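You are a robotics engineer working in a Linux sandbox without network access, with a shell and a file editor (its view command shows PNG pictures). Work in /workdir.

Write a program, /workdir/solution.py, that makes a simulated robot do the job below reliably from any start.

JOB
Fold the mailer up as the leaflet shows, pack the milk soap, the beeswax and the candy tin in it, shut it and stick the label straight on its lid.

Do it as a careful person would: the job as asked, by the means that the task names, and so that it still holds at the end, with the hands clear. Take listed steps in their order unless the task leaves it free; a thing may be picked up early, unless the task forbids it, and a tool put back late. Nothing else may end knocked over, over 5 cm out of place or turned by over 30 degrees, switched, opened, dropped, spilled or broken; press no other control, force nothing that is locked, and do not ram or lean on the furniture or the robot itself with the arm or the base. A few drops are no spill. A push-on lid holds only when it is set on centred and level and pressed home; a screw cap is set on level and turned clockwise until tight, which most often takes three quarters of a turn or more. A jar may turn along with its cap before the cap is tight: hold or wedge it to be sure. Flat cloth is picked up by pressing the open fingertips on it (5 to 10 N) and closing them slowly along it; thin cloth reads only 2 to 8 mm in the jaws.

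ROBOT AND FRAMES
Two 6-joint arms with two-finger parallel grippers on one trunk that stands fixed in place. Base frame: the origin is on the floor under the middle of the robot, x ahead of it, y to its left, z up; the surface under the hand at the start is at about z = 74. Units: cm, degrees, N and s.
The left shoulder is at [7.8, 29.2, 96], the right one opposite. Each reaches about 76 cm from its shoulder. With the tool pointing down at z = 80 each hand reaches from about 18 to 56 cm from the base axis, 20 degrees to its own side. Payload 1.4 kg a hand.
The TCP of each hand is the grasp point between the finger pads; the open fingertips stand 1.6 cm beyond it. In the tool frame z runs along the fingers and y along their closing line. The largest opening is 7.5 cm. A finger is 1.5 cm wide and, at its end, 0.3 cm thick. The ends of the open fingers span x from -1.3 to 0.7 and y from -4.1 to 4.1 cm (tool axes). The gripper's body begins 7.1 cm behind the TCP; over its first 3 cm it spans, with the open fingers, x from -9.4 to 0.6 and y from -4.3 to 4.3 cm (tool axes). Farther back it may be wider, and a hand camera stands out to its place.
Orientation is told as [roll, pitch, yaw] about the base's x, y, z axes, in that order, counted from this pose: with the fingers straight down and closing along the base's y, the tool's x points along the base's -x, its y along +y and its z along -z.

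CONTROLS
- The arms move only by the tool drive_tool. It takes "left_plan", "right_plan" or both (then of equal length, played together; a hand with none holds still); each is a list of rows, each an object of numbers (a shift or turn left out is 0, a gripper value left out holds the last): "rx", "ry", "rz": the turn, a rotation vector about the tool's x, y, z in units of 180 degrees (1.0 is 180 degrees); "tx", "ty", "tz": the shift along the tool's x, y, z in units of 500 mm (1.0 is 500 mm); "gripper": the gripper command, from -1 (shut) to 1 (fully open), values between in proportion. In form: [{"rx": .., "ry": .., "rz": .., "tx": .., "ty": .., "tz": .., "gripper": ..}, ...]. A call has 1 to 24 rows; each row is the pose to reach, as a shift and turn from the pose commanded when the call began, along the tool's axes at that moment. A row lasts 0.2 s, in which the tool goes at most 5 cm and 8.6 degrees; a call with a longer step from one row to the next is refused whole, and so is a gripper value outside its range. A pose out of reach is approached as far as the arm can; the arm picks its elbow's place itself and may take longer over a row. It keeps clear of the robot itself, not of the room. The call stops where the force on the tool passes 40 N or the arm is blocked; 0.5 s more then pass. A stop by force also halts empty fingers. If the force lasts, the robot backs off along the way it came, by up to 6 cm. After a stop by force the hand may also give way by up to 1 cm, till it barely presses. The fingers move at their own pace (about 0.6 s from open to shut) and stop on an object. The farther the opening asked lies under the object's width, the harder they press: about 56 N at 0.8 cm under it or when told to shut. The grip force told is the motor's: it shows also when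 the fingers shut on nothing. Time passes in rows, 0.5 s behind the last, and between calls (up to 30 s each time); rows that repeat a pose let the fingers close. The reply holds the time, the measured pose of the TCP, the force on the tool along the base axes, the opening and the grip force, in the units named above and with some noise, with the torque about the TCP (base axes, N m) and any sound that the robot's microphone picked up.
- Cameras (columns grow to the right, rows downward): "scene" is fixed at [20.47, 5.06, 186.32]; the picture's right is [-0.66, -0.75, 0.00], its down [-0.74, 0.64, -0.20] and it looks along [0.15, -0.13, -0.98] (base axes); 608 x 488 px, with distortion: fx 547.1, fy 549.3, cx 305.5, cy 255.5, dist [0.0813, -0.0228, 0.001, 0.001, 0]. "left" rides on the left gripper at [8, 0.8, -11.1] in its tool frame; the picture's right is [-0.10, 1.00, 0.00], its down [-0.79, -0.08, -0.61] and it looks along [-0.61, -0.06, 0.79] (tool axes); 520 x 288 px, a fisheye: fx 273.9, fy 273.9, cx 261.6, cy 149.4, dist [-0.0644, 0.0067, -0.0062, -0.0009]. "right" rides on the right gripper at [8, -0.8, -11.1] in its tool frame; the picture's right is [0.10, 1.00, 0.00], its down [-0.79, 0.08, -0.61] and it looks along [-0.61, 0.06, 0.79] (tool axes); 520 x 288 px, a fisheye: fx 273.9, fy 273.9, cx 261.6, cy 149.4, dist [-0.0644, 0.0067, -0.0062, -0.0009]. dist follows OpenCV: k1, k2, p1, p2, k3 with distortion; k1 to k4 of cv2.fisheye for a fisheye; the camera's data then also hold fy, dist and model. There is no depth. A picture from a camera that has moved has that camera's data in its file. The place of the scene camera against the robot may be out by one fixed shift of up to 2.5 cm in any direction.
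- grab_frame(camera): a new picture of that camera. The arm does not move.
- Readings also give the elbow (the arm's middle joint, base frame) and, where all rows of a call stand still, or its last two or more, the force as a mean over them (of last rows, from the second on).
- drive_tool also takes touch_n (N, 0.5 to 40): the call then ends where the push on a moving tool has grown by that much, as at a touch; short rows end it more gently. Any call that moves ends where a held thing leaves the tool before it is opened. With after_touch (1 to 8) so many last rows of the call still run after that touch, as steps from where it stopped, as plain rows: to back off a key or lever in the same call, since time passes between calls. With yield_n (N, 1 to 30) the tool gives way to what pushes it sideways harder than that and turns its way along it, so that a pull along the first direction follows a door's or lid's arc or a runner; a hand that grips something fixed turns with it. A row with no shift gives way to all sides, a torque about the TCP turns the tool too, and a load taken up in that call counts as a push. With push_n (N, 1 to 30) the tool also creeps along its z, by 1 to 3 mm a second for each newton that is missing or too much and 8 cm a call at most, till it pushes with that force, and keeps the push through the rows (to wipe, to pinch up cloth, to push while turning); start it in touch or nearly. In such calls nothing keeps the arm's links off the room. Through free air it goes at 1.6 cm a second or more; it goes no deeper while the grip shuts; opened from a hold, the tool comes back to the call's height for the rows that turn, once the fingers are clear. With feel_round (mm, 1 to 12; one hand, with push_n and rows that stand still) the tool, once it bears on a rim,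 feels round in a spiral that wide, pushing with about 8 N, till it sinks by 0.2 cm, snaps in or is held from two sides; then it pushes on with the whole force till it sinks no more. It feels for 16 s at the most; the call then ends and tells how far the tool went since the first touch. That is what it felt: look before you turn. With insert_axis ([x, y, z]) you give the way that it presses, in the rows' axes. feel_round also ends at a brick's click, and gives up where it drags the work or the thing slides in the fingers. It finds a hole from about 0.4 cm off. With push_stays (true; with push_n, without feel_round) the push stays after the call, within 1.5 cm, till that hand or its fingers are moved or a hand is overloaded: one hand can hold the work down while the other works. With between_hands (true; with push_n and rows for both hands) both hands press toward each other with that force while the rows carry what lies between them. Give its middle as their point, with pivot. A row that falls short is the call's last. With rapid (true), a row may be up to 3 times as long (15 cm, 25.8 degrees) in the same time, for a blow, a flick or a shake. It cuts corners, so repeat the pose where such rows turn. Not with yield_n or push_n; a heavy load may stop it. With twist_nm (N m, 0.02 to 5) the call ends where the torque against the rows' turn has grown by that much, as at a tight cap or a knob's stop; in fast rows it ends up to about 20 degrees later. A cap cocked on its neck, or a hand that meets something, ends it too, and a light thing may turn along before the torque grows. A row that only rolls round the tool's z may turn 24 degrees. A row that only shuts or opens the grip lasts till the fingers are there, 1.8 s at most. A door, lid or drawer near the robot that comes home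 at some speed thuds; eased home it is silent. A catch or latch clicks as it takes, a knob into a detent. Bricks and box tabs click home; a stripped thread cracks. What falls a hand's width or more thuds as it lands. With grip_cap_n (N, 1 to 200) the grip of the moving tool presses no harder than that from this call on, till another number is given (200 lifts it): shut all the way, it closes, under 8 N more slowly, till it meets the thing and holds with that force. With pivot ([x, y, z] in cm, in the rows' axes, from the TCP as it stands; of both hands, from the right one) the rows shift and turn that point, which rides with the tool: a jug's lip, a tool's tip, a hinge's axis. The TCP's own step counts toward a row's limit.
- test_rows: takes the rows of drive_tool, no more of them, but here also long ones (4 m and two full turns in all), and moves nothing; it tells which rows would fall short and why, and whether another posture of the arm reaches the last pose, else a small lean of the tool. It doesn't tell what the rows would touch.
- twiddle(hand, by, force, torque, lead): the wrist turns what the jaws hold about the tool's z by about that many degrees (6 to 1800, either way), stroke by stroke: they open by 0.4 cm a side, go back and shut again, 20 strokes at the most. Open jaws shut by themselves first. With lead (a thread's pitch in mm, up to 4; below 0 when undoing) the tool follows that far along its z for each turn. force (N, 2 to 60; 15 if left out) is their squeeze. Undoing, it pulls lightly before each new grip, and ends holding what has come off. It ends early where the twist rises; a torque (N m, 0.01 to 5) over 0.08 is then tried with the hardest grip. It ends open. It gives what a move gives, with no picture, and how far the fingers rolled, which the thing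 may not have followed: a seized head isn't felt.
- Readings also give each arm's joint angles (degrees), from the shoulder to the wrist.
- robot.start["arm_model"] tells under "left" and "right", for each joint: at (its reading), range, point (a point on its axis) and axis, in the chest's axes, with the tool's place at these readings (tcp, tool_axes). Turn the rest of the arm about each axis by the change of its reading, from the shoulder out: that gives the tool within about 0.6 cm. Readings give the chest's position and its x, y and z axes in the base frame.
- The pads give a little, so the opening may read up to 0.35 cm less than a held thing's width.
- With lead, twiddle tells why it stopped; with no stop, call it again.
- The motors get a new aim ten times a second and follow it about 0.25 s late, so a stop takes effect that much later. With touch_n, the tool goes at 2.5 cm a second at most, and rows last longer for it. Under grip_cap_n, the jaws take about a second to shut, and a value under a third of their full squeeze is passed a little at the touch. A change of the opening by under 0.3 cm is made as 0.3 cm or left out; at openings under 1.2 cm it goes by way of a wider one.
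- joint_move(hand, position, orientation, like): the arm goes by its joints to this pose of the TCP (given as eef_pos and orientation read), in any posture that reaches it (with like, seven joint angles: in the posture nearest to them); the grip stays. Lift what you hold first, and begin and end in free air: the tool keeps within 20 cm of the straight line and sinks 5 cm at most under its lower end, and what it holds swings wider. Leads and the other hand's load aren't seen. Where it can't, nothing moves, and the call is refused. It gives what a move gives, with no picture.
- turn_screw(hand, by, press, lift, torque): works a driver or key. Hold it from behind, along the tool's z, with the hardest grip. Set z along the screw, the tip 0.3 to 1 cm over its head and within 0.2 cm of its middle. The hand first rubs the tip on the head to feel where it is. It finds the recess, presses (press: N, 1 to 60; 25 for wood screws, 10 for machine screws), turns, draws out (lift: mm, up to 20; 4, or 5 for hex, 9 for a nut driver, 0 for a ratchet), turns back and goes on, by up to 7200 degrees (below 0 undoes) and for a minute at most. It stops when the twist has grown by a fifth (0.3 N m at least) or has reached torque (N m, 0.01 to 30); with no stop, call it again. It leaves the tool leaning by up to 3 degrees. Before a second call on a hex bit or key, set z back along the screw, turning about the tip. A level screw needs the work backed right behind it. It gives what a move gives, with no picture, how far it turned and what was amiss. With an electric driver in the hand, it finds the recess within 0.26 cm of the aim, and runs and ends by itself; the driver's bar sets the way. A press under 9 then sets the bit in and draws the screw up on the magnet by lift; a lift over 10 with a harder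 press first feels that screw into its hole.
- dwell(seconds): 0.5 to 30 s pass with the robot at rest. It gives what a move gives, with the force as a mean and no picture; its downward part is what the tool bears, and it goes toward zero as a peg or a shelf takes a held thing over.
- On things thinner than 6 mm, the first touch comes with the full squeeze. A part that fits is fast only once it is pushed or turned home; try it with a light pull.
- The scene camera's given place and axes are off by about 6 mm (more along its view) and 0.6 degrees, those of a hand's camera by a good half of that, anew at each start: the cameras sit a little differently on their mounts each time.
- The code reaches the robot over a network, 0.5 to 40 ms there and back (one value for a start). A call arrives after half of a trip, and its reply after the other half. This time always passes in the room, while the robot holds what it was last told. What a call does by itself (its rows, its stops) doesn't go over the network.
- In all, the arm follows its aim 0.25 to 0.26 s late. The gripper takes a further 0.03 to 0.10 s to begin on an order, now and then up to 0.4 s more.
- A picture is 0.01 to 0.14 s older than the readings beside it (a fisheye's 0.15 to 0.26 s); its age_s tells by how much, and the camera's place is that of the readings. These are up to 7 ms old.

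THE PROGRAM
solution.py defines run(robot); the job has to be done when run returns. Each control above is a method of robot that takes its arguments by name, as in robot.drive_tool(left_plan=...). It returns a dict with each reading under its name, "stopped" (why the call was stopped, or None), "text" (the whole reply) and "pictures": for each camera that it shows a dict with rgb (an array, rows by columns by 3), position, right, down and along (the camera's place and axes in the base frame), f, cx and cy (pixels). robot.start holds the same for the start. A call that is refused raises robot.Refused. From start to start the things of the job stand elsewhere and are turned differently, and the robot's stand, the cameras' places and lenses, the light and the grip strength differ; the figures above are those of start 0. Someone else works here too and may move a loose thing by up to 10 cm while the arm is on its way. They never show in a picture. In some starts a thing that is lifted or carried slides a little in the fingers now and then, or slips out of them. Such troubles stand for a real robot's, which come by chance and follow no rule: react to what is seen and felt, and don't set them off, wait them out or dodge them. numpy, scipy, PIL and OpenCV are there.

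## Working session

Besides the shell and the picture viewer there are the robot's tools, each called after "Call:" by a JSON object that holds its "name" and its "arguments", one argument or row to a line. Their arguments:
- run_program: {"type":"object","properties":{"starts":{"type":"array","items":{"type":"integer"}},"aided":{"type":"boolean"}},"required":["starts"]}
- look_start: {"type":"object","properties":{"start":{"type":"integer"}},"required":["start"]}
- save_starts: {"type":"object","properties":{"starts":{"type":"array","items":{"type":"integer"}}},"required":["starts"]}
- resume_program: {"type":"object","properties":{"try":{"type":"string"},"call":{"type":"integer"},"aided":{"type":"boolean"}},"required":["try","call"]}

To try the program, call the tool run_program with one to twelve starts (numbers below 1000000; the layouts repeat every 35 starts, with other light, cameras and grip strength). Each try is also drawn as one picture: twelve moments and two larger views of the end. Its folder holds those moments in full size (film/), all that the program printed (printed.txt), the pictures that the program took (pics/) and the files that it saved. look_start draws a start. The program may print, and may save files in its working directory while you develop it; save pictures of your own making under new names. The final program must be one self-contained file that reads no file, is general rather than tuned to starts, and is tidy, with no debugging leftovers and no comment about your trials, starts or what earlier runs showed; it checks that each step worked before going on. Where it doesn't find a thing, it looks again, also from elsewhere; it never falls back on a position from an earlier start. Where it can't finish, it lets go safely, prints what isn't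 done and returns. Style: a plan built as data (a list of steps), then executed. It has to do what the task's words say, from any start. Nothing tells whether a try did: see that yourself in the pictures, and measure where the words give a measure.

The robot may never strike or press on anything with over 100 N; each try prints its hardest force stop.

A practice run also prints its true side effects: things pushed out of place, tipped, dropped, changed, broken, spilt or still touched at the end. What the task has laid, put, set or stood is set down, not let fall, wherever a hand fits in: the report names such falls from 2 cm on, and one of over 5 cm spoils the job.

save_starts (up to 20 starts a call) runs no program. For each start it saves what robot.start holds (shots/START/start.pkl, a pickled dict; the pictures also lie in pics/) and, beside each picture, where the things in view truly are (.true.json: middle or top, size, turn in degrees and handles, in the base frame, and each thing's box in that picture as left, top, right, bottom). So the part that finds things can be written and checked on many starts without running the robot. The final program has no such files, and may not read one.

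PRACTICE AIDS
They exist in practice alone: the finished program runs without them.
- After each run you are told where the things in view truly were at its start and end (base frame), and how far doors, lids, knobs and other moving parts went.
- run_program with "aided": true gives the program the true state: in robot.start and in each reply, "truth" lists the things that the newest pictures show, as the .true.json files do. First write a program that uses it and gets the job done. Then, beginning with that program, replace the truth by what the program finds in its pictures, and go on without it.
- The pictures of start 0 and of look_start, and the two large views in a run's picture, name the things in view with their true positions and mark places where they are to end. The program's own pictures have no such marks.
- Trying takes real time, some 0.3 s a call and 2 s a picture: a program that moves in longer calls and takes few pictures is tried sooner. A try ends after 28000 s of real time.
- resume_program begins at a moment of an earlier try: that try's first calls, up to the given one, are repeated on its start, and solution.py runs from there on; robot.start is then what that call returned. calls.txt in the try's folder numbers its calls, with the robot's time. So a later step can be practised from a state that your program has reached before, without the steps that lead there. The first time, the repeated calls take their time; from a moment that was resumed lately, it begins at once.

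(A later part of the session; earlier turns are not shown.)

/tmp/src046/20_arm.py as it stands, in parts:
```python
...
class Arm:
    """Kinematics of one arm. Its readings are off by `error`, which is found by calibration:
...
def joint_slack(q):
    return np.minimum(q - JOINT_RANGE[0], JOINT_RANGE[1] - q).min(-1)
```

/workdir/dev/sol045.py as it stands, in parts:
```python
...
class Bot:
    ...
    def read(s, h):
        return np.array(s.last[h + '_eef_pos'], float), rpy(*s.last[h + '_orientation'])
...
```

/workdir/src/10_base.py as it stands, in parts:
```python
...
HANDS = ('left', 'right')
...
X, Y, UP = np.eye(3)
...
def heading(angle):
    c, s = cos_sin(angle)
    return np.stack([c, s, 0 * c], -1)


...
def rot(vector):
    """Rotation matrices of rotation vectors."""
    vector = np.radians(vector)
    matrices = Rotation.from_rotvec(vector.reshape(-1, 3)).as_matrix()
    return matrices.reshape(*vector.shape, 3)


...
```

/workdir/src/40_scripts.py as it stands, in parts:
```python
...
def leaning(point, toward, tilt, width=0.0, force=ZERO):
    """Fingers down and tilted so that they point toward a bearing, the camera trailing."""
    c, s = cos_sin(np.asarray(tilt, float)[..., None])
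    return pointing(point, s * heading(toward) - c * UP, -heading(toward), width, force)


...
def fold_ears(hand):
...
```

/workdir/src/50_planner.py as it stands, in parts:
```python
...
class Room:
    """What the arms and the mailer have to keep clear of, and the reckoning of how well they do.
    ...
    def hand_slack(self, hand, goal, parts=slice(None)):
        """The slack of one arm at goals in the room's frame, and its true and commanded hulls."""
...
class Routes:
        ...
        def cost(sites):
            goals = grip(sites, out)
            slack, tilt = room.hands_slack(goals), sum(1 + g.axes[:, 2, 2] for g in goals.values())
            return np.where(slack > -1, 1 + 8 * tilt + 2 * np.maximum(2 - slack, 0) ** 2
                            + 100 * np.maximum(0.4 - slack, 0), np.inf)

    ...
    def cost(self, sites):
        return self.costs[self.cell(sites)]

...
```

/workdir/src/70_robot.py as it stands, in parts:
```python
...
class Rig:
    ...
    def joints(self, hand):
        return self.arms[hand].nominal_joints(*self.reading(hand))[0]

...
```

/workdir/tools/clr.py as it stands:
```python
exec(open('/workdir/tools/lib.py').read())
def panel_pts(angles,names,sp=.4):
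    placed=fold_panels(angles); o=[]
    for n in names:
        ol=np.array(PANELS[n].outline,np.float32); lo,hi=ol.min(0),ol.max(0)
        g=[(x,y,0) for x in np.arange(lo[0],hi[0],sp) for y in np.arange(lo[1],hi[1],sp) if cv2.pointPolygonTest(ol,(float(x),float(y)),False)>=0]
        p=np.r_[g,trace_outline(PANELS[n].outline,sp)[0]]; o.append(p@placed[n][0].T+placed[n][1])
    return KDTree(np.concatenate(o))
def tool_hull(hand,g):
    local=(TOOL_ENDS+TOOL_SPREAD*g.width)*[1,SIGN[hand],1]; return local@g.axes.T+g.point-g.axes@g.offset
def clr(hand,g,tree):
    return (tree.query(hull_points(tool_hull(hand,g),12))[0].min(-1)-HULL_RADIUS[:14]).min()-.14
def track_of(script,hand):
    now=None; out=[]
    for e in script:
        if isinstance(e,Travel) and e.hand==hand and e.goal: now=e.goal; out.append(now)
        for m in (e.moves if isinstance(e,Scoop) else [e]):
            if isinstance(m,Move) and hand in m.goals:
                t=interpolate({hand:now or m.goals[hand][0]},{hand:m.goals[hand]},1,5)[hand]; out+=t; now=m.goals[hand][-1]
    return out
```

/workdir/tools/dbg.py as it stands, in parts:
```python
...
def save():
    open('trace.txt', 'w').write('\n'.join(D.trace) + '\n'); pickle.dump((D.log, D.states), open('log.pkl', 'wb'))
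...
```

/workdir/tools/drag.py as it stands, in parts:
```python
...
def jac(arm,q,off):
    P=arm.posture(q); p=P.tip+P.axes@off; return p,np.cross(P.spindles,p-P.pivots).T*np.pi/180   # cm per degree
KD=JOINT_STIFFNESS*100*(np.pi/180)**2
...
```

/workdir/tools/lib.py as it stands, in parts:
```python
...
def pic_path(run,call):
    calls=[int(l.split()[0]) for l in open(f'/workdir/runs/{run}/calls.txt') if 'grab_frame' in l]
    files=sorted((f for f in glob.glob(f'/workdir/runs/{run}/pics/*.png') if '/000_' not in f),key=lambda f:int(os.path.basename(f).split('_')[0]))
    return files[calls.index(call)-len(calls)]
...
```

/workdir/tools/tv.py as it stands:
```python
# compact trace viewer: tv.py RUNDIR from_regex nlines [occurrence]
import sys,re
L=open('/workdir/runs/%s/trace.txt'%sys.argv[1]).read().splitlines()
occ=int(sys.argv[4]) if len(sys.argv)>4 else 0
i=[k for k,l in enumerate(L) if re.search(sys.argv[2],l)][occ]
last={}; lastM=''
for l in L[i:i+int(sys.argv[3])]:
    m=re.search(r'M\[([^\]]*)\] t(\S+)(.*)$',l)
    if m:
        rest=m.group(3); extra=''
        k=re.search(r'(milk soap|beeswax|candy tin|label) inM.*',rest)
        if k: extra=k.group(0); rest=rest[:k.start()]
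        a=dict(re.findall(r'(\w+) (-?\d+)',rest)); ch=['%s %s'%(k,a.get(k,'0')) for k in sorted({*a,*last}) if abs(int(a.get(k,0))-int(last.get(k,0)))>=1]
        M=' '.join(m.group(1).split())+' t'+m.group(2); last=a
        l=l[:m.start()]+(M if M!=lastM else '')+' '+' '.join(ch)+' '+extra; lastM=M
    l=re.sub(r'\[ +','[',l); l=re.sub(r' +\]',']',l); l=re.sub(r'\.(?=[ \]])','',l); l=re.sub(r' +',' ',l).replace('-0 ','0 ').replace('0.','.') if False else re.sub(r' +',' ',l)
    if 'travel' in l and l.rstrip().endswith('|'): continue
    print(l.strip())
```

```bash
cd /workdir; python3 tools/tv.py 049_start10 "STEP 14" 50 | cut -c1-200; python3 tools/tv.py 049_start10 "STEP 9" 14 | cut -c1-200
```

```text
784 #350 STEP 14 place the mailer for its left side
784 #350 SITE [50 0 12] 1.0
794 #352 travel r [30.9 13.2 84] | 35.1 18.5 12 t0 Lbe -13 Lfe -10 Rbe 90 Rfe 90 Ri 90 Ro 90 Rt 89 Rw 3 back 88 front 91
795 #354 r [-5.7 -4 3.8] err[-0.2 0 0.1] F[1 1 1] w4.04 |
797 #355 r [-5.7 -4 3.8] err[-0.2 0 0] F[-1 -1 2] w0.24 | 35 18.5 12 t0 front 90
805 #357 r [4.6 -24.9 3.8] err[-0 -0.2 0] F[0 0 0] w0.24 | 49.3 0.2 12 t0
805 #358 LOOK [50 0.1 12.1] | d [0.7 -0.1 0.1]
805 #358 STEP 15 fold the left ears in
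806 #359 r [-5.7 -4 3.8] err[-0.2 -0.2 -0.3] F[0 -1 19] w0.24 |
811 #361 l [9.7 10.4 3.1] err[-0.2 -0.2 -0] F[-5 1 2] w0.0 |
819 #363 l [3.4 5.4 3.1] err[0.7 -0.6 1.3] F[-2 2 1] w0.0 | Lbe 166 back 89
821 #364 l [-0.3 12.5 3.1] err[-0 0.1 -0.1] F[2 -1 -1] w0.0 | Lbe 94 Lfe -11
825 #366 l [-9.7 10.4 3.1] err[-0.3 0.2 -0.1] F[-2 3 2] w0.0 | Lfe 0
830 #367 l [-3.4 5.4 3.1] err[-0.3 0.7 -0.3] F[2 5 0] w0.0 | 49.7 -0.3 9 t0 Lfe 162
832 #368 l [0.3 12.5 3.1] err[0 0.1 0] F[-3 0 1] w0.0 | Lfe 90
836 #369 travel l [21.6 45.6 99] | back 88
836 #370 LOOK [50.3 -0.4 9.6] back 86 front 73 Lbe 90 Lfe 85 | d [0.6 -0.1 0.6]
836 #370 STEP 16 stand the back wall upright
836 #370 STEP 17 lift the left wall
840 #372 l [-0.8 24 1.2] err[-0.2 -0.2 0.1] F[-2 1 0] w3.8 |
843 #373 l [-0.8 22.6 1.3] err[-0.1 -0 -0.2] F[0 5 -2] w3.84 | Lo 3
846 #374 l [-0.8 22.6 1.3] err[-0.2 -1.4 0.8] F[1 1 1] w3.84 | Li 5 Lo 9 Lt 6
847 #375 l [-1.5 21.3 1.2] err[-0.1 0.2 -0.1] F[-3 0 1] w3.8 | 49.7 -0.3 10 t0 Li 4 Lo 6 Lt 4
852 #376 l [-1 7.9 10.6] err[-0.1 1.9 -0.8] F[-1 6 0] w4.56 | Li -9 Lo 90 Lt -7 Lw 64
855 #377 l [-1 18.2 5.8] err[-0 0.2 -0.1] F[1 0 1] w4.52 | Li 0 Lo 42 Lt 0
856 #378 l [-1 26.3 7] err[-0.2 0.1 -0.2] F[-3 -1 0] w3.0 |
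860 #380 LOOK [50.3 -0.4 9.8] back 86 front 77 Lo 43 | d [0.6 -0.1 -0.2]
860 #380 STEP 18 roll the left wall over the ears
865 #382 l [-1 21.3 5] err[-0.2 0 0] F[0 1 2] w3.0 |
869 #383 l [-1 9.8 10.6] err[-0.2 0 -0.1] F[-1 3 0] w3.0 | Lo 90 Lw 80
871 #384 l [-1 7.3 10.8] err[0.8 1.1 -0.2] F[0 8 3] w7.36 | Lfe 93 Li 7 Lt 12
872 #385 l [-1 5.9 9.9] err[0.8 0.9 -0.3] F[0 5 3] w7.36 | Li 11 Lt 40
874 #386 l [-1 4.8 8.2] err[-0.1 0.1 -0.5] F[0 0 0] w7.4 | Lfe 92 Lt 76
875 #387 l [-1 4.4 6.6] err[-0.2 0.5 -0.7] F[0 1 1] w7.4 | Lfe 91 Li 10 Lt 97
876 #388 l [-1 4.8 4.7] err[-0.1 0.5 -0.4] F[-1 1 3] w6.2 | Lbe 93 Li 30 Lt 99
878 #389 l [-1 5.6 3.3] err[-0 0.5 -0.1] F[-1 2 4] w4.8 | Lbe 92 Li 47 Lt 98
879 #390 l [-1 6.9 2.4] err[0 -0 0.3] F[-1 0 2] w3.2 | Lfe 90 Li 60
881 #391 l [-1 9 2.4] err[0 -0.7 0.2] F[-1 4 1] w2.28 | Lbe 89 Li 66 Lo 89 Lt 96
883 #392 l [-1 9 0.8] err[-0.2 -0.6 1.5] F[-4 2 23] w2.32 | Li 67
885 #393 l [-1 9 0.8] err[0.2 -0.7 0.9] F[-2 0 2] w3.0 | Li 64 Lt 98
886 #394 l [-4 9 10] err[-0.2 0 -0.3] F[0 1 -1] w3.0 | 49.6 -0.3 10 t0 Lfe 89 Li 38 Lo 72 Lt 66 Lw 88
890 #396 LOOK [50.3 -0.5 9.9] back 84 front 79 Lo 70 Lt 104 | d [0.7 -0.2 -0.1]
890 #396 TROUBLE the left outer stands at only 70 degrees |
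893 #399 r [-5.7 -3.6 3.8] err[-0 -0.2 0] F[0 0 1] w1.44 | Li 39
483 #215 STEP 9 fold the right ears in
485 #216 l [-5.6 4 3.8] err[-0.4 0.5 -0.3] F[-1 0 18] w0.2 | 35.3 18.2 12 t0 Lbe -13 Lfe -10 Rbe -13 Rfe -10 back 82 front 91
489 #217 travel r [51.1 0.7 78] | front 92
490 #218 r [9.7 -10.4 3.1] err[-0.1 0.1 0.1] F[-4 -1 2] w0.0 |
498 #220 r [3.4 -5.4 3.1] err[1 0.5 1.5] F[-1 -2 2] w0.0 | Rbe 152 back 69
500 #221 r [-0.3 -12.5 3.1] err[-0 -0.1 -0.1] F[2 1 -2] w0.0 | Rbe 86
504 #223 r [-9.7 -10.4 3.1] err[-0.2 -0.3 -0] F[-2 -2 3] w0.0 | 35.3 18.3 12 t0 Rfe 0
509 #224 r [-3.4 -5.4 3.1] err[-0.8 0 -0.3] F[4 1 -2] w0.0 | Rfe 163
511 #225 r [0.3 -12.5 3.1] err[0 -0.1 -0] F[-4 0 2] w0.0 | Rfe 91
516 #227 LOOK [35.9 18 12.5] back 69 front 79 Rbe 84 | d [0.6 -0.3 0.5]
516 #227 TROUBLE the right front ear stands at only -1 degrees |
518 #229 l [-5.3 4 3.8] err[-0.1 0.1 -0.2] F[0 0 0] w1.4 | front 88
```

```bash
cd /workdir; cat > /tmp/e1.py <<'E'
exec(open('/workdir/tools/clr.py').read())
for hand in HANDS:
  for back in (75,83,88,92):
    ang={'back':back,'front':90}
    tr=track_of(fold_ears(hand),hand)
    n=len(tr)
    out=[]
    for names in ([hand+' wing'],['lid','tuck']):
        tree=panel_pts(ang,names)
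        c=np.array([clr(hand,g,tree) for g in tr]); out.append('%s %.2f @%d %s'%(names,c.min(),c.argmin(),tr[c.argmin()].point))
    print(hand,back,n,*out)
E
python3 /tmp/e1.py
```

```text
left 75 90 ['left wing'] 0.83 @74 [-1.64  8.17  3.1 ] ['lid', 'tuck'] 3.60 @77 [-2.44  6.35  3.1 ]
left 83 90 ['left wing'] -0.20 @75 [-1.78  7.51  3.1 ] ['lid', 'tuck'] 2.93 @77 [-2.44  6.35  3.1 ]
left 88 90 ['left wing'] -1.03 @74 [-1.64  8.17  3.1 ] ['lid', 'tuck'] 2.51 @34 [3.43 5.45 3.1 ]
left 92 90 ['left wing'] -1.21 @82 [-1.81  7.42  3.1 ] ['lid', 'tuck'] 2.07 @34 [3.43 5.45 3.1 ]
right 75 90 ['right wing'] 0.83 @74 [-1.64 -8.17  3.1 ] ['lid', 'tuck'] 3.60 @77 [-2.44 -6.35  3.1 ]
right 83 90 ['right wing'] -0.20 @75 [-1.78 -7.51  3.1 ] ['lid', 'tuck'] 2.93 @77 [-2.44 -6.35  3.1 ]
right 88 90 ['right wing'] -1.03 @74 [-1.64 -8.17  3.1 ] ['lid', 'tuck'] 2.51 @34 [ 3.43 -5.45  3.1 ]
right 92 90 ['right wing'] -1.18 @82 [-1.81 -7.42  3.1 ] ['lid', 'tuck'] 2.07 @34 [ 3.43 -5.45  3.1 ]
```

```bash
cd /workdir; for s in 10 3 6; do echo "=== $s"; n=$(grep -n TROUBLE runs/049_start$s/trace.txt | head -1 | cut -d: -f1); sed -n "$((n-14)),$((n+1))p" runs/049_start$s/trace.txt | sed 's/  */ /g' | cut -c1-230; done
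```

```text
=== 10
 154 #73 l [21. 38.5 0.8] err[-0.1 0.3 0.1] F[-1 0 1] w7.24 | M[38.7 4.4 25. ] t0 candy tin inM [18.3 38.3 0.9] yaw 8 tilt 0
 155 #74 l [18. 38.4 6. ] err[ 0. 0.1 -0. ] F[ 2 0 -2] w7.24 | M[38.7 4.4 25. ] t0 candy tin inM [18.3 38.3 0.9] yaw 8 tilt 0
 158 #75 travel l [ 7.9 51.9 99. ] | M[38.7 4.4 25. ] t0 
 158 #76 LOOK [39.3 4.2 25.8] | d [ 0.6 -0.2 0.8] M[38.7 4.4 25. ] t0 
 158 #76 SEEN milk soap scene [52.5 47.3 20. ] d [ 0.1 -0.3 0. ]
 158 #76 SEEN beeswax scene [56.3 37.4 10.5] d [ 0.3 -0.1 1.5]
 158 #76 SEEN candy tin scene [39.7 46.8 29. ] d [ 0.6 -0.1 -4. ]
 161 #77 travel l [21.6 45.6 99. ] | M[38.7 4.4 25. ] t0 
 162 #78 travel r [ 21.6 -45.6 99. ] | M[38.7 4.4 25. ] t0 
 166 #79 travel l [45.5 21.3 78.9] | M[38.7 4.4 25. ] t0 
 172 #80 travel r [ 39.4 -13.8 78.9] | M[38.7 4.4 25. ] t0 
 173 #82 l [13. 12.7 1.1] err[-0.2 -0.2 -0.1] F[ 1 -1 1] w0.0 r [ -7.7 -16.2 1.1] err[-0.1 0.3 0. ] F[ 1 -1 1] w0.0 | M[38.7 4.4 25. ] t0 
 175 #83 l [12.5 10.8 -0.1] err[-0.3 0.6 0.2] F[0 7 5] w0.0 r [ -6.3 -14.8 -0.1] err[-0.2 0.5 0.1] F[-6 -2 4] w0.0 | M[38.5 4.5 25. ] t0 
 180 #84 l [ 1. 22.9 0.3] err[0. 0. 0.] F[-1 1 0] w0.0 r [ -0.7 -12.3 0.5] err[0. 0. 0.] F[0 1 5] w0.0 | M[36. 7.8 55. ] t0 
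 180 #84 TROUBLE stopped in row 23 (right hand): the force on the tool passed its limit at 40 N (the readings are from after the stop); the commanded pose is now the measured one | M[36. 7.8 55. ] t0 
 182 #86 l [ 1. 22.9 0.3] err[-0. 0. 0.] F[-1 1 -1] w1.2 | M[36.2 8. 55. ] t0 
=== 3
 167 #83 l [-7.7 16.2 1.1] err[-0. -0.3 0.2] F[0 0 1] w0.0 r [ 7.7 -16.2 1.1] err[-0.2 0. -0.1] F[0 0 0] w0.0 | M[ 45. 4.7 -27. ] t0 
 169 #84 l [-6.3 14.8 -0.1] err[-0.7 0. 0. ] F[-5 4 4] w0.0 r [ 6.3 -14.8 -0.1] err[-0. 0.4 -0.1] F[-1 -6 2] w0.0 | M[ 44.9 5.2 -26. ] t0 
 172 #85 l [-16.3 14.3 -0.1] err[ 1.1 -0.3 0. ] F[3 1 1] w0.0 r [ 7.3 -7.7 -0. ] err[-0.6 -2.2 -0. ] F[ 2 -5 6] w0.0 | M[42.5 8.3 -9. ] t0 
 174 #86 l [-17.3 14.7 1.9] err[-0.2 -0.2 -0.1] F[ 2 1 -1] w0.0 r [ 8.3 -8. 2. ] err[-0.1 -0.3 -0.4] F[-1 0 -1] w0.0 | M[42.5 9.1 -7. ] t0 
 174 #87 l [-17.3 14.7 5.9] err[ 0.1 -0.1 0. ] F[-1 0 -1] w0.0 r [ 8.3 -8. 6. ] err[ 0.1 -0.1 -0.2] F[ 2 2 -1] w0.0 | M[42.5 9.1 -7. ] t0 
 177 #88 travel l [21.6 45.6 99. ] | M[42.5 9.1 -7. ] t0 
 181 #89 travel r [ 21.6 -45.6 99. ] | M[42.5 9.1 -7. ] t0 
 181 #90 LOOK [42.8 8.9 -7.7] | d [ 0.3 -0.2 -0.7] M[42.5 9.1 -7. ] t0 
 181 #90 SITE [42. 12. 90.] 0.45
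 196 #91 travel l [68.5 15.3 79.3] | M[42.5 9.1 -7. ] t0 
 199 #92 travel r [33. -6.2 78.9] | M[42.5 9.1 -7. ] t0 
 200 #94 l [24.7 9.8 1.5] err[ 0.1 -0.3 0.1] F[1 0 1] w0.0 r [ -7.7 -16.2 1.1] err[0. 0.2 0.1] F[0 0 1] w0.0 | M[42.5 9.1 -7. ] t0 
 202 #95 l [23.4 8.3 0.3] err[0.4 0.2 0.3] F[4 3 2] w0.0 r [ -6.3 -14.8 -0.1] err[ 0.5 0.1 -0.1] F[-4 -5 3] w0.0 | M[43.2 9.4 -7. ] t0 
 210 #97 l [-11.3 24.6 -0.1] err[0. 0. 0.] F[0 0 0] w0.0 r [ 7.6 -8.5 0.2] err[0. 0. 0.] F[3 1 4] w0.01 | M[40.6 14.9 57. ] t0 
 210 #97 TROUBLE stopped in row 11 (right hand): the force on the tool passed its limit at 40 N (the readings are from after the stop); the commanded pose is now the measured one | M[40.6 14.9 57. ] t0 
 212 #99 l [-11.3 24.6 -0.1] err[ 0.3 -0.2 0.1] F[ 1 -1 1] w1.19 | M[40.6 14.9 57. ] t0 
=== 6
 167 #83 l [-7.7 16.2 1.1] err[-0. -0.2 -0.2] F[2 0 0] w0.0 r [ 7.7 -16.2 1.1] err[-0.2 0.2 0.1] F[0 1 0] w0.0 | M[ 36.1 11.7 -13. ] t0 
 170 #84 l [-6.3 14.8 -0.1] err[-1. 0.1 -0.1] F[-4 3 5] w0.0 r [ 6.3 -14.8 -0.1] err[-0.2 0.4 0.1] F[ 2 -3 5] w0.0 | M[ 36.1 11.8 -12. ] t0 
 171 #85 l [-8.7 10.7 -0.1] err[-1.1 0.1 -0.1] F[0 3 2] w0.0 r [ 9.8 -15.6 -0.1] err[-0.2 0.5 0. ] F[-1 -2 3] w0.0 | M[35.8 9.6 1. ] t0 
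 173 #86 l [-9.6 11.3 1.9] err[-0.4 0.1 -0.1] F[ 1 0 -3] w0.0 r [ 10.7 -16.2 1.9] err[-0.2 -0.1 -0.2] F[-1 0 -1] w0.0 | M[35.8 9.5 1. ] t0 
 174 #87 l [-9.6 11.3 5.9] err[-0.1 -0. -0.1] F[-1 0 -2] w0.0 r [ 10.7 -16.2 5.9] err[-0.2 -0.1 -0.3] F[ 1 0 -1] w0.0 | M[35.8 9.5 1. ] t0 
 178 #88 travel l [21.6 45.6 99. ] | M[35.8 9.5 1. ] t0 
 185 #90 travel r [ 21.6 -45.6 99. ] | M[35.8 9.5 1. ] t0 
 185 #91 LOOK [35.6 9.2 1.2] | d [-0.2 -0.3 0.2] M[35.8 9.5 1. ] t0 
 185 #91 SITE [40. 10. 90.] 0.99
 202 #92 travel l [48.4 22.2 78.9] | M[35.8 9.5 1. ] t0 
 209 #94 travel r [28.2 -7.2 78.9] | M[35.8 9.5 1. ] t0 
 210 #96 l [13. 12.7 1.1] err[-0.2 -0.3 -0.2] F[2 0 1] w0.0 r [ -7.7 -16.2 1.1] err[-0.2 0. -0.1] F[0 0 0] w0.0 | M[35.8 9.5 1. ] t0 
 212 #97 l [12.5 10.8 -0.1] err[-0.3 0.4 -0.1] F[1 4 4] w0.0 r [ -6.3 -14.8 -0.1] err[-1.3 -1.5 -0. ] F[-6 -7 7] w0.0 | M[35.8 9.5 1. ] t0 
 219 #99 l [-4.2 14.7 0.2] err[0. 0. 0.] F[0 1 2] w0.0 r [ 5.4 -15.8 0.3] err[0. 0. 0.] F[-2 -2 5] w0.0 | M[33.1 8.4 58. ] t0 
 219 #99 TROUBLE stopped in row 7 (right hand): the arm was blocked (hand on something outside); the commanded pose is now the measured one | M[33.1 8.4 58. ] t0 
 225 #101 l [-4.2 14.7 0.2] err[ 0.1 -0.1 0. ] F[-1 0 2] w1.21 | M[33.6 8.7 58. ] t0 
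```

```bash
cd /workdir; cat tools/drag.py; sed -n 78,86p runs/049_start10/calls.txt | cut -c1-300
```

```text
exec(open('/workdir/tools/lib.py').read())
def jac(arm,q,off):
    P=arm.posture(q); p=P.tip+P.axes@off; return p,np.cross(P.spindles,p-P.pivots).T*np.pi/180   # cm per degree
KD=JOINT_STIFFNESS*100*(np.pi/180)**2
def simulate(arm,goals,mu=.63,dz=0.):
    G=stack(goals); q0=arm.joints(G)[0]; sent=q0+arm.preload(q0,G._replace(force=G.force*[1,1,1]))
    F=np.array([0,0,3.]); q=q0[0]; at=G.point[0].copy(); out=[]
    for k,s in enumerate(sent):
        for it in range(25):
            p,J=jac(arm,q,G.offset[k]); C=J/KD@J.T; free=p+J@(s-q)
            F=np.linalg.solve(C,np.r_[at[:2],TABLE+dz]-free)
            if F[2]<0 or norm(F[:2])>mu*F[2]:
                best=None
                for a in np.arange(0,360,2.):
                    d=np.r_[-mu*heading(a)[:2],1]; N=(TABLE+dz-free[2])/(C@d)[2]
                    if N<0: continue
                    m=(free+C@d*N-at)[:2]; c=unit(m)@heading(a)[:2]
                    if best is None or c>best[0]: best=c,d*N
                if free[2]>TABLE+dz and (best is None or best[0]<.98): F=np.zeros(3)
                elif best and best[0]>.98: F=best[1]
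            q=q+.5*(s+J.T@F/KD-q)
        at=jac(arm,q,G.offset[k])[0]; out.append((F[2],norm((at-G.point[k])[:2]),at[2]-TABLE-dz))
    return np.array(out)
if __name__=='__main__':
    for run,a,b in (('046_start8',(43,5.4,-11),(40,6,90)),('046_start2',(38.2,9.4,0),(44,8,90)),('046_start7',(32.6,-16.4,16),(38,2,90))):
        log,S=load(run); r=room_of([v for k,v in S.items() if k[0]==2][-1])
        for h in HANDS:
            gs=[in_notches(r.arms,NOTCHES[0],s,0,0,0,3)[h] for s in np.linspace(a,b,24)]
            gs=[g._replace(offset=np.array([.7,0,0])) if 0 else g for g in gs]
            o=simulate(r.arms[h],gs,dz=.3); print(run,h,'N',o[::3,0].round(),'lag',o[::3,1].round(1))
78 161.6 s drive_tool
79 166.3 s drive_tool
80 171.8 s drive_tool
81 171.8 s grab_frame
82 172.7 s drive_tool
83 174.8 s drive_tool
84 179.9 s drive_tool
85 179.9 s grab_frame
86 181.5 s drive_tool
```

```bash
cd /workdir; s=6; n=$(grep -n TROUBLE runs/049_start$s/trace.txt | head -1 | cut -d: -f1); sed -n "$((n+1)),\$p" runs/049_start$s/trace.txt | sed 's/  */ /g' | grep -v "SEEN\|travel" | cut -c1-200; cat > /tmp/m.py <<'E'
exec(open('/workdir/tools/lib.py').read())
from PIL import Image
ims=[Image.open(pic_path(r,c)).convert('RGB') for r,c in eval(sys.argv[1])]
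W=max(i.width for i in ims);H=max(i.height for i in ims); cols=int(sys.argv[2]) if len(sys.argv)>2 else 3
o=Image.new('RGB',(W*cols,H*((len(ims)-1)//cols+1)))
for k,i in enumerate(ims): o.paste(i,(k%cols*W,k//cols*H))
o.save('/workdir/dev/v.jpg',quality=85)
E
cp /tmp/m.py tools/pics.py; python3 tools/pics.py "[('049_start10',85),('049_start3',98),('049_start6',100)]"
```

```text
 225 #101 l [-4.2 14.7 0.2] err[ 0.1 -0.1 0. ] F[-1 0 2] w1.21 | M[33.6 8.7 58. ] t0 
 227 #102 l [-5. 14.6 7.2] err[ 0.1 -0.1 -0.1] F[ 0 0 -1] w1.21 | M[33.7 8.7 58. ] t0 
 234 #105 r [ 5.4 -15.8 0.3] err[1.5 1. 0. ] F[0 0 3] w1.21 | M[33.9 9.1 59. ] t0 
 235 #106 r [ 5.3 -15.4 7.3] err[ 1.3 1.2 -0.8] F[ 0 -1 -1] w1.21 | M[33.9 9.1 59. ] t0 
 245 #111 LOOK [33.7 8.8 59.2] | d [-0.2 -0.3 0.2] M[33.9 9.1 59. ] t0 
 245 #111 STEP 2 turn the blank across the table
 245 #111 SITE [40. 10. 90.] 0.99
 273 #118 l [13. 12.7 1.1] err[-0.3 0.1 -0.2] F[0 0 1] w0.0 r [ -7.7 -16.2 1.1] err[0.3 0.2 0.1] F[1 0 1] w0.0 | M[33.9 9.1 59. ] t0 
 275 #119 l [12.5 10.8 -0.1] err[-0.3 1.3 -0.1] F[2 6 7] w0.0 r [ -6.3 -14.8 -0.1] err[-0. 0.5 0. ] F[-4 -2 3] w0.0 | M[33.8 9.1 59. ] t0 
 278 #120 l [10.2 12.2 -0.1] err[0. 0. 0.] F[0 1 0] w0.0 r [ -9. -14.4 0.3] err[0. 0. 0.] F[-2 1 5] w0.0 | M[32.2 8.4 64. ] t0 
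 278 #120 TROUBLE stopped in row 13 (right hand): the arm was blocked (hand on something outside); the commanded pose is now the measured one | M[32.2 8.4 64. ] t0 
 284 #122 l [10.2 12.2 -0.1] err[ 0.1 -0.1 0. ] F[ 2 -1 1] w0.0 | M[32.6 8.5 64. ] t0 
 286 #123 l [ 9.9 12.3 6.9] err[-0.1 -0.3 -0. ] F[ 1 0 -1] w1.21 | M[33.1 8.8 63. ] t0 Lbe 3 Lw 4 
 293 #126 r [ -9. -14.4 0.3] err[ 2.1 -1. 0.1] F[-1 1 3] w1.21 | M[33.2 9.2 64. ] t0 Lbe 3 Lw 4 
 295 #127 r [ -8.7 -14. 7.2] err[ 2.2 -0.8 -0.8] F[-1 1 -1] w1.21 | M[33.2 9.2 64. ] t0 Lbe 3 Lw 4 
 304 #132 LOOK [33. 8.9 64.4] | d [-0.2 -0.3 0.4] M[33.2 9.2 64. ] t0 Lbe 3 Lw 4
 304 #132 STEP 2 turn the blank across the table
 304 #132 SITE [40. 10. 90.] 0.99
 326 #138 l [24.7 9.8 1.1] err[-0.2 -0.1 -0.1] F[1 0 0] w0.0 r [ -7.7 -16.2 1.1] err[ 0.2 0.3 -0. ] F[-1 0 1] w0.0 | M[33.2 9.2 64. ] t0 Lbe 3 Lw 4 
 329 #139 l [23.4 8.3 -0.1] err[-0.6 0.1 -0.1] F[2 4 2] w0.0 r [ -6.3 -14.8 -0.1] err[0.3 0. 0.1] F[-5 -1 3] w0.0 | M[33.3 9.2 64. ] t0 Lbe 3 Lw 4 
 332 #140 l [21.3 10.9 -0.1] err[0. 0. 0.] F[-1 0 0] w0.0 r [ -7.7 -14.2 0.2] err[0. 0. 0.] F[-2 0 6] w0.0 | M[31.3 8.4 63. ] t0 Lbe 3 Lw 4 
 332 #140 TROUBLE stopped in row 13 (right hand): the arm was blocked (hand on something outside); the commanded pose is now the measured one | M[31.3 8.4 63. ] t0 Lbe 3 Lw 4
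 334 #142 l [21.3 10.9 -0.1] err[ 0.1 -0.1 0.1] F[1 0 2] w1.17 | M[31.6 8.1 63. ] t0 Lbe 3 Lw 5 
 335 #143 l [21.1 11.5 6.8] err[-0.1 0. 0. ] F[ 0 -1 -1] w1.21 | M[31.6 8.1 63. ] t0 Lbe 3 Lw 5 
 339 #146 r [ -7.7 -14.2 0.2] err[ 1.1 -0.6 0.1] F[-1 1 3] w1.21 | M[31.8 8.2 64. ] t0 Lbe 3 Lw 5 
 341 #147 r [ -8. -14.2 7.2] err[ 1.3 -0.8 -0.9] F[0 1 0] w1.21 | M[31.8 8.2 64. ] t0 Lbe 3 Lw 5 
 346 #149 END M[31.8 8.2 64. ] t0 Lbe 3 Lw 5 milk soap inM [44.2 5.3 1. ] yaw -38 tilt 0 beeswax inM [49.9 -2.2 0.8] yaw -40 tilt 0 candy tin inM [42.8 -9.8 0.9] yaw -86 tilt 0 label inM [-31.8 -29.7 
```

View /workdir/dev/v.jpg

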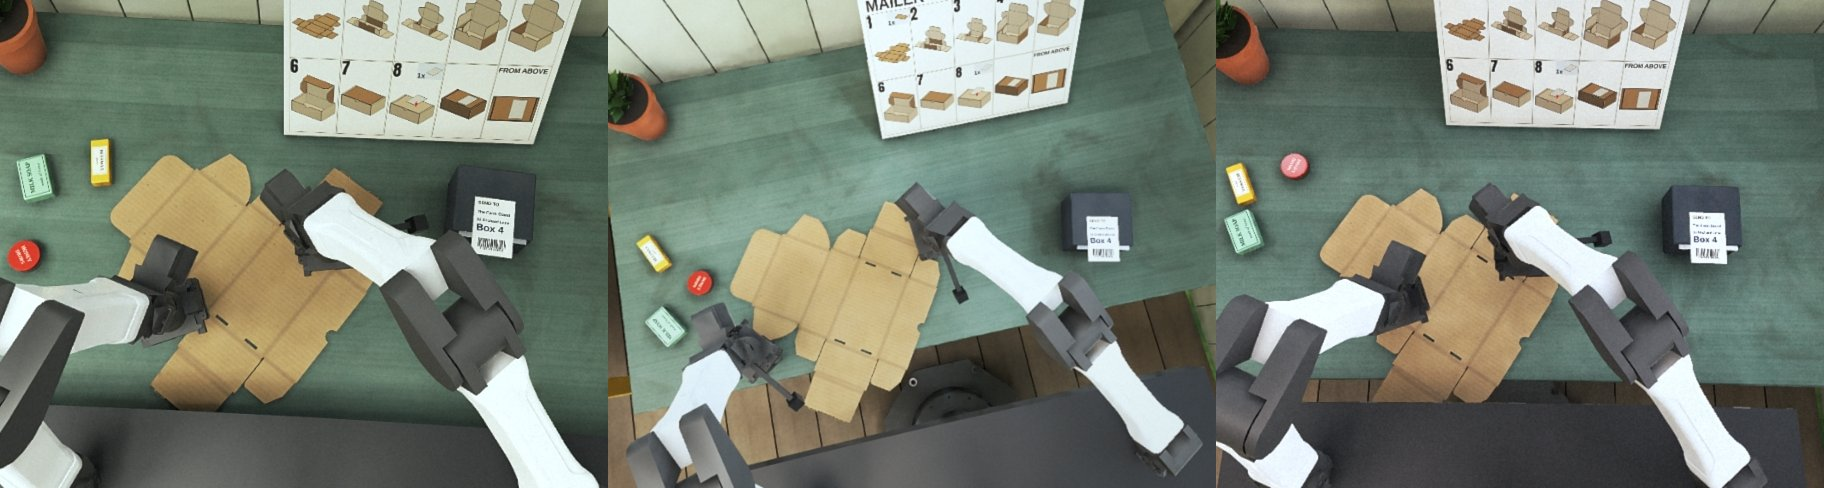

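```bash
cd /workdir; cat > /tmp/e2.py <<'E'
exec(open('/workdir/tools/drag.py').read().split("if __name__")[0])
arm=Arm('right')
def dig(arm,g):
    q,reach=arm.joints(g); p,J=jac(arm,q,g.offset); C=J/KD@J.T
    return C[2,:2]/C[2,2],C[2,2],reach,joint_slack(q),C
for r in (30,36,40,44,48,52,56,60):
    p=arm.shoulder*[1,1,0]+74*UP+r*X
    o=''
    for tilt,spin in ((None,60),(None,-30),(None,0),(-8,0),(-8,60),(10,0),(30,0),(45,90),(55,90),(65,90)):
        t=np.clip(2.3*(r-44),4,36) if tilt is None else tilt
        g=leaning(p,0,t); g=g._replace(axes=g.axes@rot(-spin*UP))
        d,cz,reach,js,C=dig(arm,g)
        o+=' | %5.2f %5.2f %.2f'%(d[0],d[1],cz) if reach>.5 and js>0 else ' |       ----      '
    print(r,o)
E
python3 /tmp/e2.py; for s in 0 1 2 3 4 5 6 7 8 9 10 11; do python3 - <<E
import re
L=open('/workdir/runs/049_start$s/trace.txt').read().splitlines()
two=[l for l in L if re.search(r' l \[.* r \[',l)]
k=0
for i,l in enumerate(L):
    if l in two and re.search(r'\[ *(-?\d+\.\d*) +(-?\d+\.\d*) +1\.[1-5]\] err.* r \[',l) and i+2<len(L) and L[i+2] in two:
        f=lambda l:' '.join(re.findall(r'err\[[^\]]*\] F\[[^\]]*\]|M\[[^\]]*\]',l))
        print($s,re.sub(' +',' ',f(L[i+1])+' -> '+f(L[i+2])))
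E
done
```

```text
30  |  1.05 -0.36 0.14 |  0.79  0.23 0.13 |  0.69  0.00 0.13 | -0.36  0.00 0.17 | -0.05 -0.36 0.16 |  1.32  0.00 0.13 |  1.81  0.00 0.23 |  1.02  0.03 0.42 |       ----       |       ----      
36  |  0.88 -0.26 0.20 |  0.69  0.16 0.19 |  0.61  0.00 0.19 | -0.17  0.00 0.23 |  0.08 -0.27 0.22 |  1.05  0.00 0.19 |  1.53  0.00 0.29 |  0.98  0.01 0.50 |  0.75  0.02 0.58 |       ----      
40  |  0.79 -0.21 0.24 |  0.62  0.13 0.23 |  0.56  0.00 0.23 | -0.09  0.00 0.27 |  0.12 -0.22 0.26 |  0.92  0.00 0.23 |  1.37  0.00 0.33 |  0.94  0.00 0.56 |  0.74  0.02 0.64 |       ----      
44  |  0.70 -0.18 0.29 |  0.56  0.11 0.28 |  0.51  0.00 0.28 | -0.06  0.00 0.32 |  0.14 -0.19 0.31 |  0.80  0.00 0.28 |  1.23  0.00 0.39 |  0.89 -0.00 0.62 |  0.72  0.01 0.71 |  0.55  0.02 0.78
48  |  0.80 -0.14 0.35 |  0.71  0.09 0.34 |  0.67  0.00 0.33 |       ----       |       ----       |  0.70  0.00 0.33 |  1.11  0.00 0.44 |  0.85 -0.01 0.69 |  0.70  0.01 0.78 |  0.55  0.02 0.85
52  |  0.90 -0.09 0.46 |  0.87  0.06 0.43 |  0.85  0.00 0.42 |       ----       |       ----       |  0.60  0.00 0.39 |  1.00  0.00 0.50 |  0.80 -0.01 0.76 |  0.67  0.00 0.85 |  0.53  0.01 0.93
56  |  0.87 -0.06 0.60 |  0.88  0.04 0.56 |  0.88  0.00 0.55 |       ----       |       ----       |       ----       |  0.89  0.00 0.57 |  0.75 -0.01 0.83 |  0.64  0.00 0.93 |  0.51  0.01 1.01
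60  |  0.79 -0.03 0.76 |  0.81  0.02 0.72 |  0.82  0.00 0.70 |       ----       |       ----       |       ----       |  0.80  0.00 0.64 |  0.70 -0.01 0.91 |  0.60 -0.00 1.01 |  0.49  0.01 1.10
0 err[-0.5 0.6 0. ] F[2 5 4] err[-0.6 -0.3 0. ] F[-5 -5 5] M[32.9 -0.1 13. ] -> err[ 1.1 -0.2 0.2] F[1 3 3] err[-6.4 -3.5 -0.3] F[-9 -6 17] M[36.2 2.3 76. ]
1 err[ 0.3 -1.2 -0. ] F[-1 4 1] err[ 0.3 -0.3 0.1] F[-1 -6 5] M[25.8 -3.1 14. ] -> err[ 0.4 -0.5 -0.1] F[ 1 -1 2] err[0.3 0.4 0.2] F[-2 -4 4] M[28.2 -2.7 27. ]
1 err[-0.7 -0.2 -0.1] F[1 3 4] err[-1. -0.4 -0.1] F[-7 -4 6] M[27.1 -2.8 26. ] -> err[-0.7 0. -0.2] F[1 1 0] err[0.3 0.5 0.1] F[-2 -3 3] M[36.4 -2.3 93. ]
2 err[-0.3 0.1 0.1] F[1 4 4] err[ 0.3 0.7 -0.1] F[-5 -5 4] M[38.5 9.8 1. ] -> err[-0.8 0.1 0. ] F[-2 3 3] err[-3.2 -0.4 -0. ] F[-1 -2 2] M[38.5 5.5 79. ]
3 err[-0.7 0. 0. ] F[-5 4 4] err[-0. 0.4 -0.1] F[-1 -6 2] M[ 44.9 5.2 -26. ] -> err[ 1.1 -0.3 0. ] F[3 1 1] err[-0.6 -2.2 -0. ] F[ 2 -5 6] M[42.5 8.3 -9. ]
3 err[0.4 0.2 0.3] F[4 3 2] err[ 0.5 0.1 -0.1] F[-4 -5 3] M[43.2 9.4 -7. ] -> err[0. 0. 0.] F[0 0 0] err[0. 0. 0.] F[3 1 4] M[40.6 14.9 57. ]
3 err[-0.6 -0.3 0.1] F[2 4 4] err[0.1 0.7 0.2] F[-3 0 3] M[40.5 14.7 56. ] -> err[ 0.1 -1.3 0. ] F[ 2 -1 3] err[0.8 1.9 0.4] F[-8 2 4] M[42. 10.8 84. ]
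4 err[ 0.5 -0.1 0.1] F[ 5 -3 7] err[ 0.6 0.4 -0.2] F[-3 3 3] M[ 38.2 -10.8 121. ] -> err[0.1 0.6 0.1] F[3 1 4] err[-0. 0.6 -0.1] F[-3 5 4] M[37.9 -9. 97. ]
4 err[1.2 1.4 0.1] F[4 6 7] err[ 0.8 0.4 -0.1] F[-1 -1 6] M[37.5 -8.5 97. ] -> err[-0.5 -1.1 0.3] F[0 1 0] err[1.4 0.5 0.3] F[-2 1 4] M[39.2 0.7 87. ]
5 err[ 0.2 -0.1 0.2] F[1 3 3] err[0.2 0.6 0.1] F[-2 -4 2] M[ 32.7 1.2 -19. ] -> err[ 1.2 -0.3 0.1] F[2 1 3] err[-0.3 -0.7 0.1] F[ 0 -9 4] M[29.9 3.4 13. ]
5 err[-0. 0. 0.1] F[4 2 4] err[-0.4 -0.6 0.1] F[-5 -4 5] M[29.6 3.3 15. ] -> err[ 0.9 -1. -0. ] F[ 2 -1 3] err[-8. -5.4 -0.2] F[-12 -10 16] M[34.3 11. 68. ]
5 err[-0.6 -0.7 -0. ] F[2 5 4] err[0.2 0.1 0.3] F[-1 -4 4] M[36.6 12.4 80. ] -> err[-1.1 -0.8 -0. ] F[0 0 1] err[0.9 0.8 0.5] F[-4 1 3] M[37.5 11.8 89. ]
6 err[-1. 0.1 -0.1] F[-4 3 5] err[-0.2 0.4 0.1] F[ 2 -3 5] M[ 36.1 11.8 -12. ] -> err[-1.1 0.1 -0.1] F[0 3 2] err[-0.2 0.5 0. ] F[-1 -2 3] M[35.8 9.6 1. ]
6 err[-0.3 0.4 -0.1] F[1 4 4] err[-1.3 -1.5 -0. ] F[-6 -7 7] M[35.8 9.5 1. ] -> err[0. 0. 0.] F[0 1 2] err[0. 0. 0.] F[-2 -2 5] M[33.1 8.4 58. ]
6 err[-0.3 1.3 -0.1] F[2 6 7] err[-0. 0.5 0. ] F[-4 -2 3] M[33.8 9.1 59. ] -> err[0. 0. 0.] F[0 1 0] err[0. 0. 0.] F[-2 1 5] M[32.2 8.4 64. ]
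6 err[-0.6 0.1 -0.1] F[2 4 2] err[0.3 0. 0.1] F[-5 -1 3] M[33.3 9.2 64. ] -> err[0. 0. 0.] F[-1 0 0] err[0. 0. 0.] F[-2 0 6] M[31.3 8.4 63. ]
7 err[-0.3 1.1 0.2] F[1 4 5] err[-0.7 -0.2 0.2] F[-4 -4 6] M[ 32.6 -16.4 16. ] -> err[ 0.8 -1.1 0.1] F[ 2 -2 2] err[-3.4 -3.3 0.4] F[-5 -6 10] M[37.6 0.4 82. ]
8 err[ 0. 0.8 -0.1] F[2 5 4] err[-1.1 -1.3 0. ] F[-6 -6 5] M[ 43. 5.4 -11. ] -> err[3.7 1.2 0.8] F[ 6 5 -1] err[-7.4 -9.9 -0.3] F[-10 -15 22] M[35.7 3.6 62. ]
9 err[ 0.7 0.6 -0.2] F[ 4 -3 4] err[ 0. -0.3 -0. ] F[-1 4 3] M[ 40. -8.9 143. ] -> err[ 0.6 1.2 -0.3] F[3 1 4] err[-0.6 0.4 -0. ] F[-3 5 4] M[ 39.7 13.3 108. ]
9 err[ 0.4 1.2 -0.1] F[1 5 4] err[0.3 0.3 0. ] F[-1 -7 3] M[ 39.1 13.5 108. ] -> err[-0.1 -0.8 -0. ] F[1 2 0] err[ 0.1 0.1 -0. ] F[ 2 -3 3] M[38.1 14.8 88. ]
10 err[-0.3 0.6 0.2] F[0 7 5] err[-0.2 0.5 0.1] F[-6 -2 4] M[38.5 4.5 25. ] -> err[0. 0. 0.] F[-1 1 0] err[0. 0. 0.] F[0 1 5] M[36. 7.8 55. ]
10 err[-0.1 1.7 0.2] F[3 6 7] err[-0.5 0.1 0.1] F[-3 -3 5] M[36.2 8.4 56. ] -> err[ 0.3 -2.1 0.3] F[ 1 -2 2] err[-11.8 -0.8 -0.4] F[-21 1 24] M[35.8 9.1 65. ]
11 err[-0.2 0.5 0.1] F[5 5 6] err[ 0.8 0.5 -0.1] F[-6 0 4] M[37.9 -0.1 65. ] -> err[-0.2 -1.3 0.1] F[ 1 -4 0] err[0.9 1.9 0.2] F[-5 0 3] M[39.7 4.5 81. ]
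```

```bash
cd /workdir
cat > /tmp/e3.py <<'E'
exec(open('/workdir/tools/drag.py').read().split("if __name__")[0])
room=Room(); arm=room.arms['right']
for r in (20,24,30,36,40,42,44,46,48,50,52,56,60,64):
    p=arm.shoulder*[1,1,0]+74*UP+r*heading(20)
    o=''
    for spin in (60,0,-30):
        ts=[]
        for t in range(-20,50):
            g=leaning(p,20,t,force=2.5*heading(20)-3*UP); g=g._replace(axes=g.axes@rot(-spin*UP))
            if room.hand_slack('right',g)[0]>1.2: ts.append(t)
        o+=' | %s'%((ts[0],ts[-1]) if ts else None,)
    print(r,o)
E
python3 /tmp/e3.py; s=5; grep -n "STEP 3" runs/049_start5/trace.txt | head -1; python3 tools/tv.py 049_start5 "STEP 3" 34 | cut -c1-260
```

```text
20  | (-20, 20) | (-20, -8) | (-20, -11)
24  | (-20, 32) | (-20, 9) | (-20, 5)
30  | (-20, 49) | (-20, 47) | (-20, 37)
36  | (-20, 49) | (-20, 47) | (-20, 49)
40  | (-20, 49) | (-18, 47) | (-19, 49)
42  | (-18, 49) | (-14, 47) | (-15, 49)
44  | (-14, 49) | (-10, 47) | (-11, 49)
46  | (-10, 49) | (-5, 47) | (-6, 49)
48  | (-5, 49) | (0, 47) | (-2, 49)
50  | (0, 49) | (4, 47) | (3, 49)
52  | (4, 49) | (9, 47) | (7, 49)
56  | (13, 49) | (17, 47) | (16, 49)
60  | (22, 49) | (26, 47) | (25, 49)
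64  | (31, 49) | (36, 47) | (34, 49)
104: 249 #112 STEP 3 calibrate the arms again
249 #112 STEP 3 calibrate the arms again
254 #113 travel l [34.9 33.4 86] | 37.5 11.8 89 t0
282 #130 LOOK [36 12.4 88.9] | d [-1.5 0.6 -0.1]
282 #130 CAL 9 9 [0 0.5 0.3 1.1 0.5 -1.1 -1 0.4 -0.3 0.3 -1.1 0.1 0.1 -0.4 -0.1 -0.1 -0]
294 #135 TROUBLE right hand out of reach, approached as far as the arm can: row 9 (row 9: the arm would meet the other arm; short by 0.4 cm and 1.0 degrees) |
297 #139 r [1.1 8.9 18.6] err[0 0 0] F[-4 -1 0] w7.5 |
298 #140 r [1.1 9.1 18.8] err[0 0 0] F[-4 0 0] w7.5 |
310 #145 LOOK [36 12.4 88.9] | d [-1.5 0.6 -0.1]
310 #145 SEEN milk soap scene [44.3 55.7 32] d [-1.7 0.5 -1]
310 #145 SEEN beeswax scene [34.5 60.1 48] d [-1.5 0.5 0]
310 #145 SEEN candy tin scene [54.1 59.9 14.5] d [-1.4 1 61.5]
310 #145 STEP 3 calibrate the arms again
348 #167 LOOK [36 12.4 88.9] | d [-1.5 0.6 -0.1]
348 #167 CAL 15 15 [0 0.5 0.2 1.2 0.6 -1.1 -1 0.4 -0.3 0.2 -1.1 0.1 0.1 -0.4 -0.1 -0.1 -0]
361 #172 TROUBLE right hand out of reach, approached as far as the arm can: row 9 (row 9: the arm would meet the other arm; short by 0.3 cm and 1.0 degrees) |
364 #176 r [1.2 8.9 18.7] err[0 0 -0] F[-3 0 1] w7.5 |
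```

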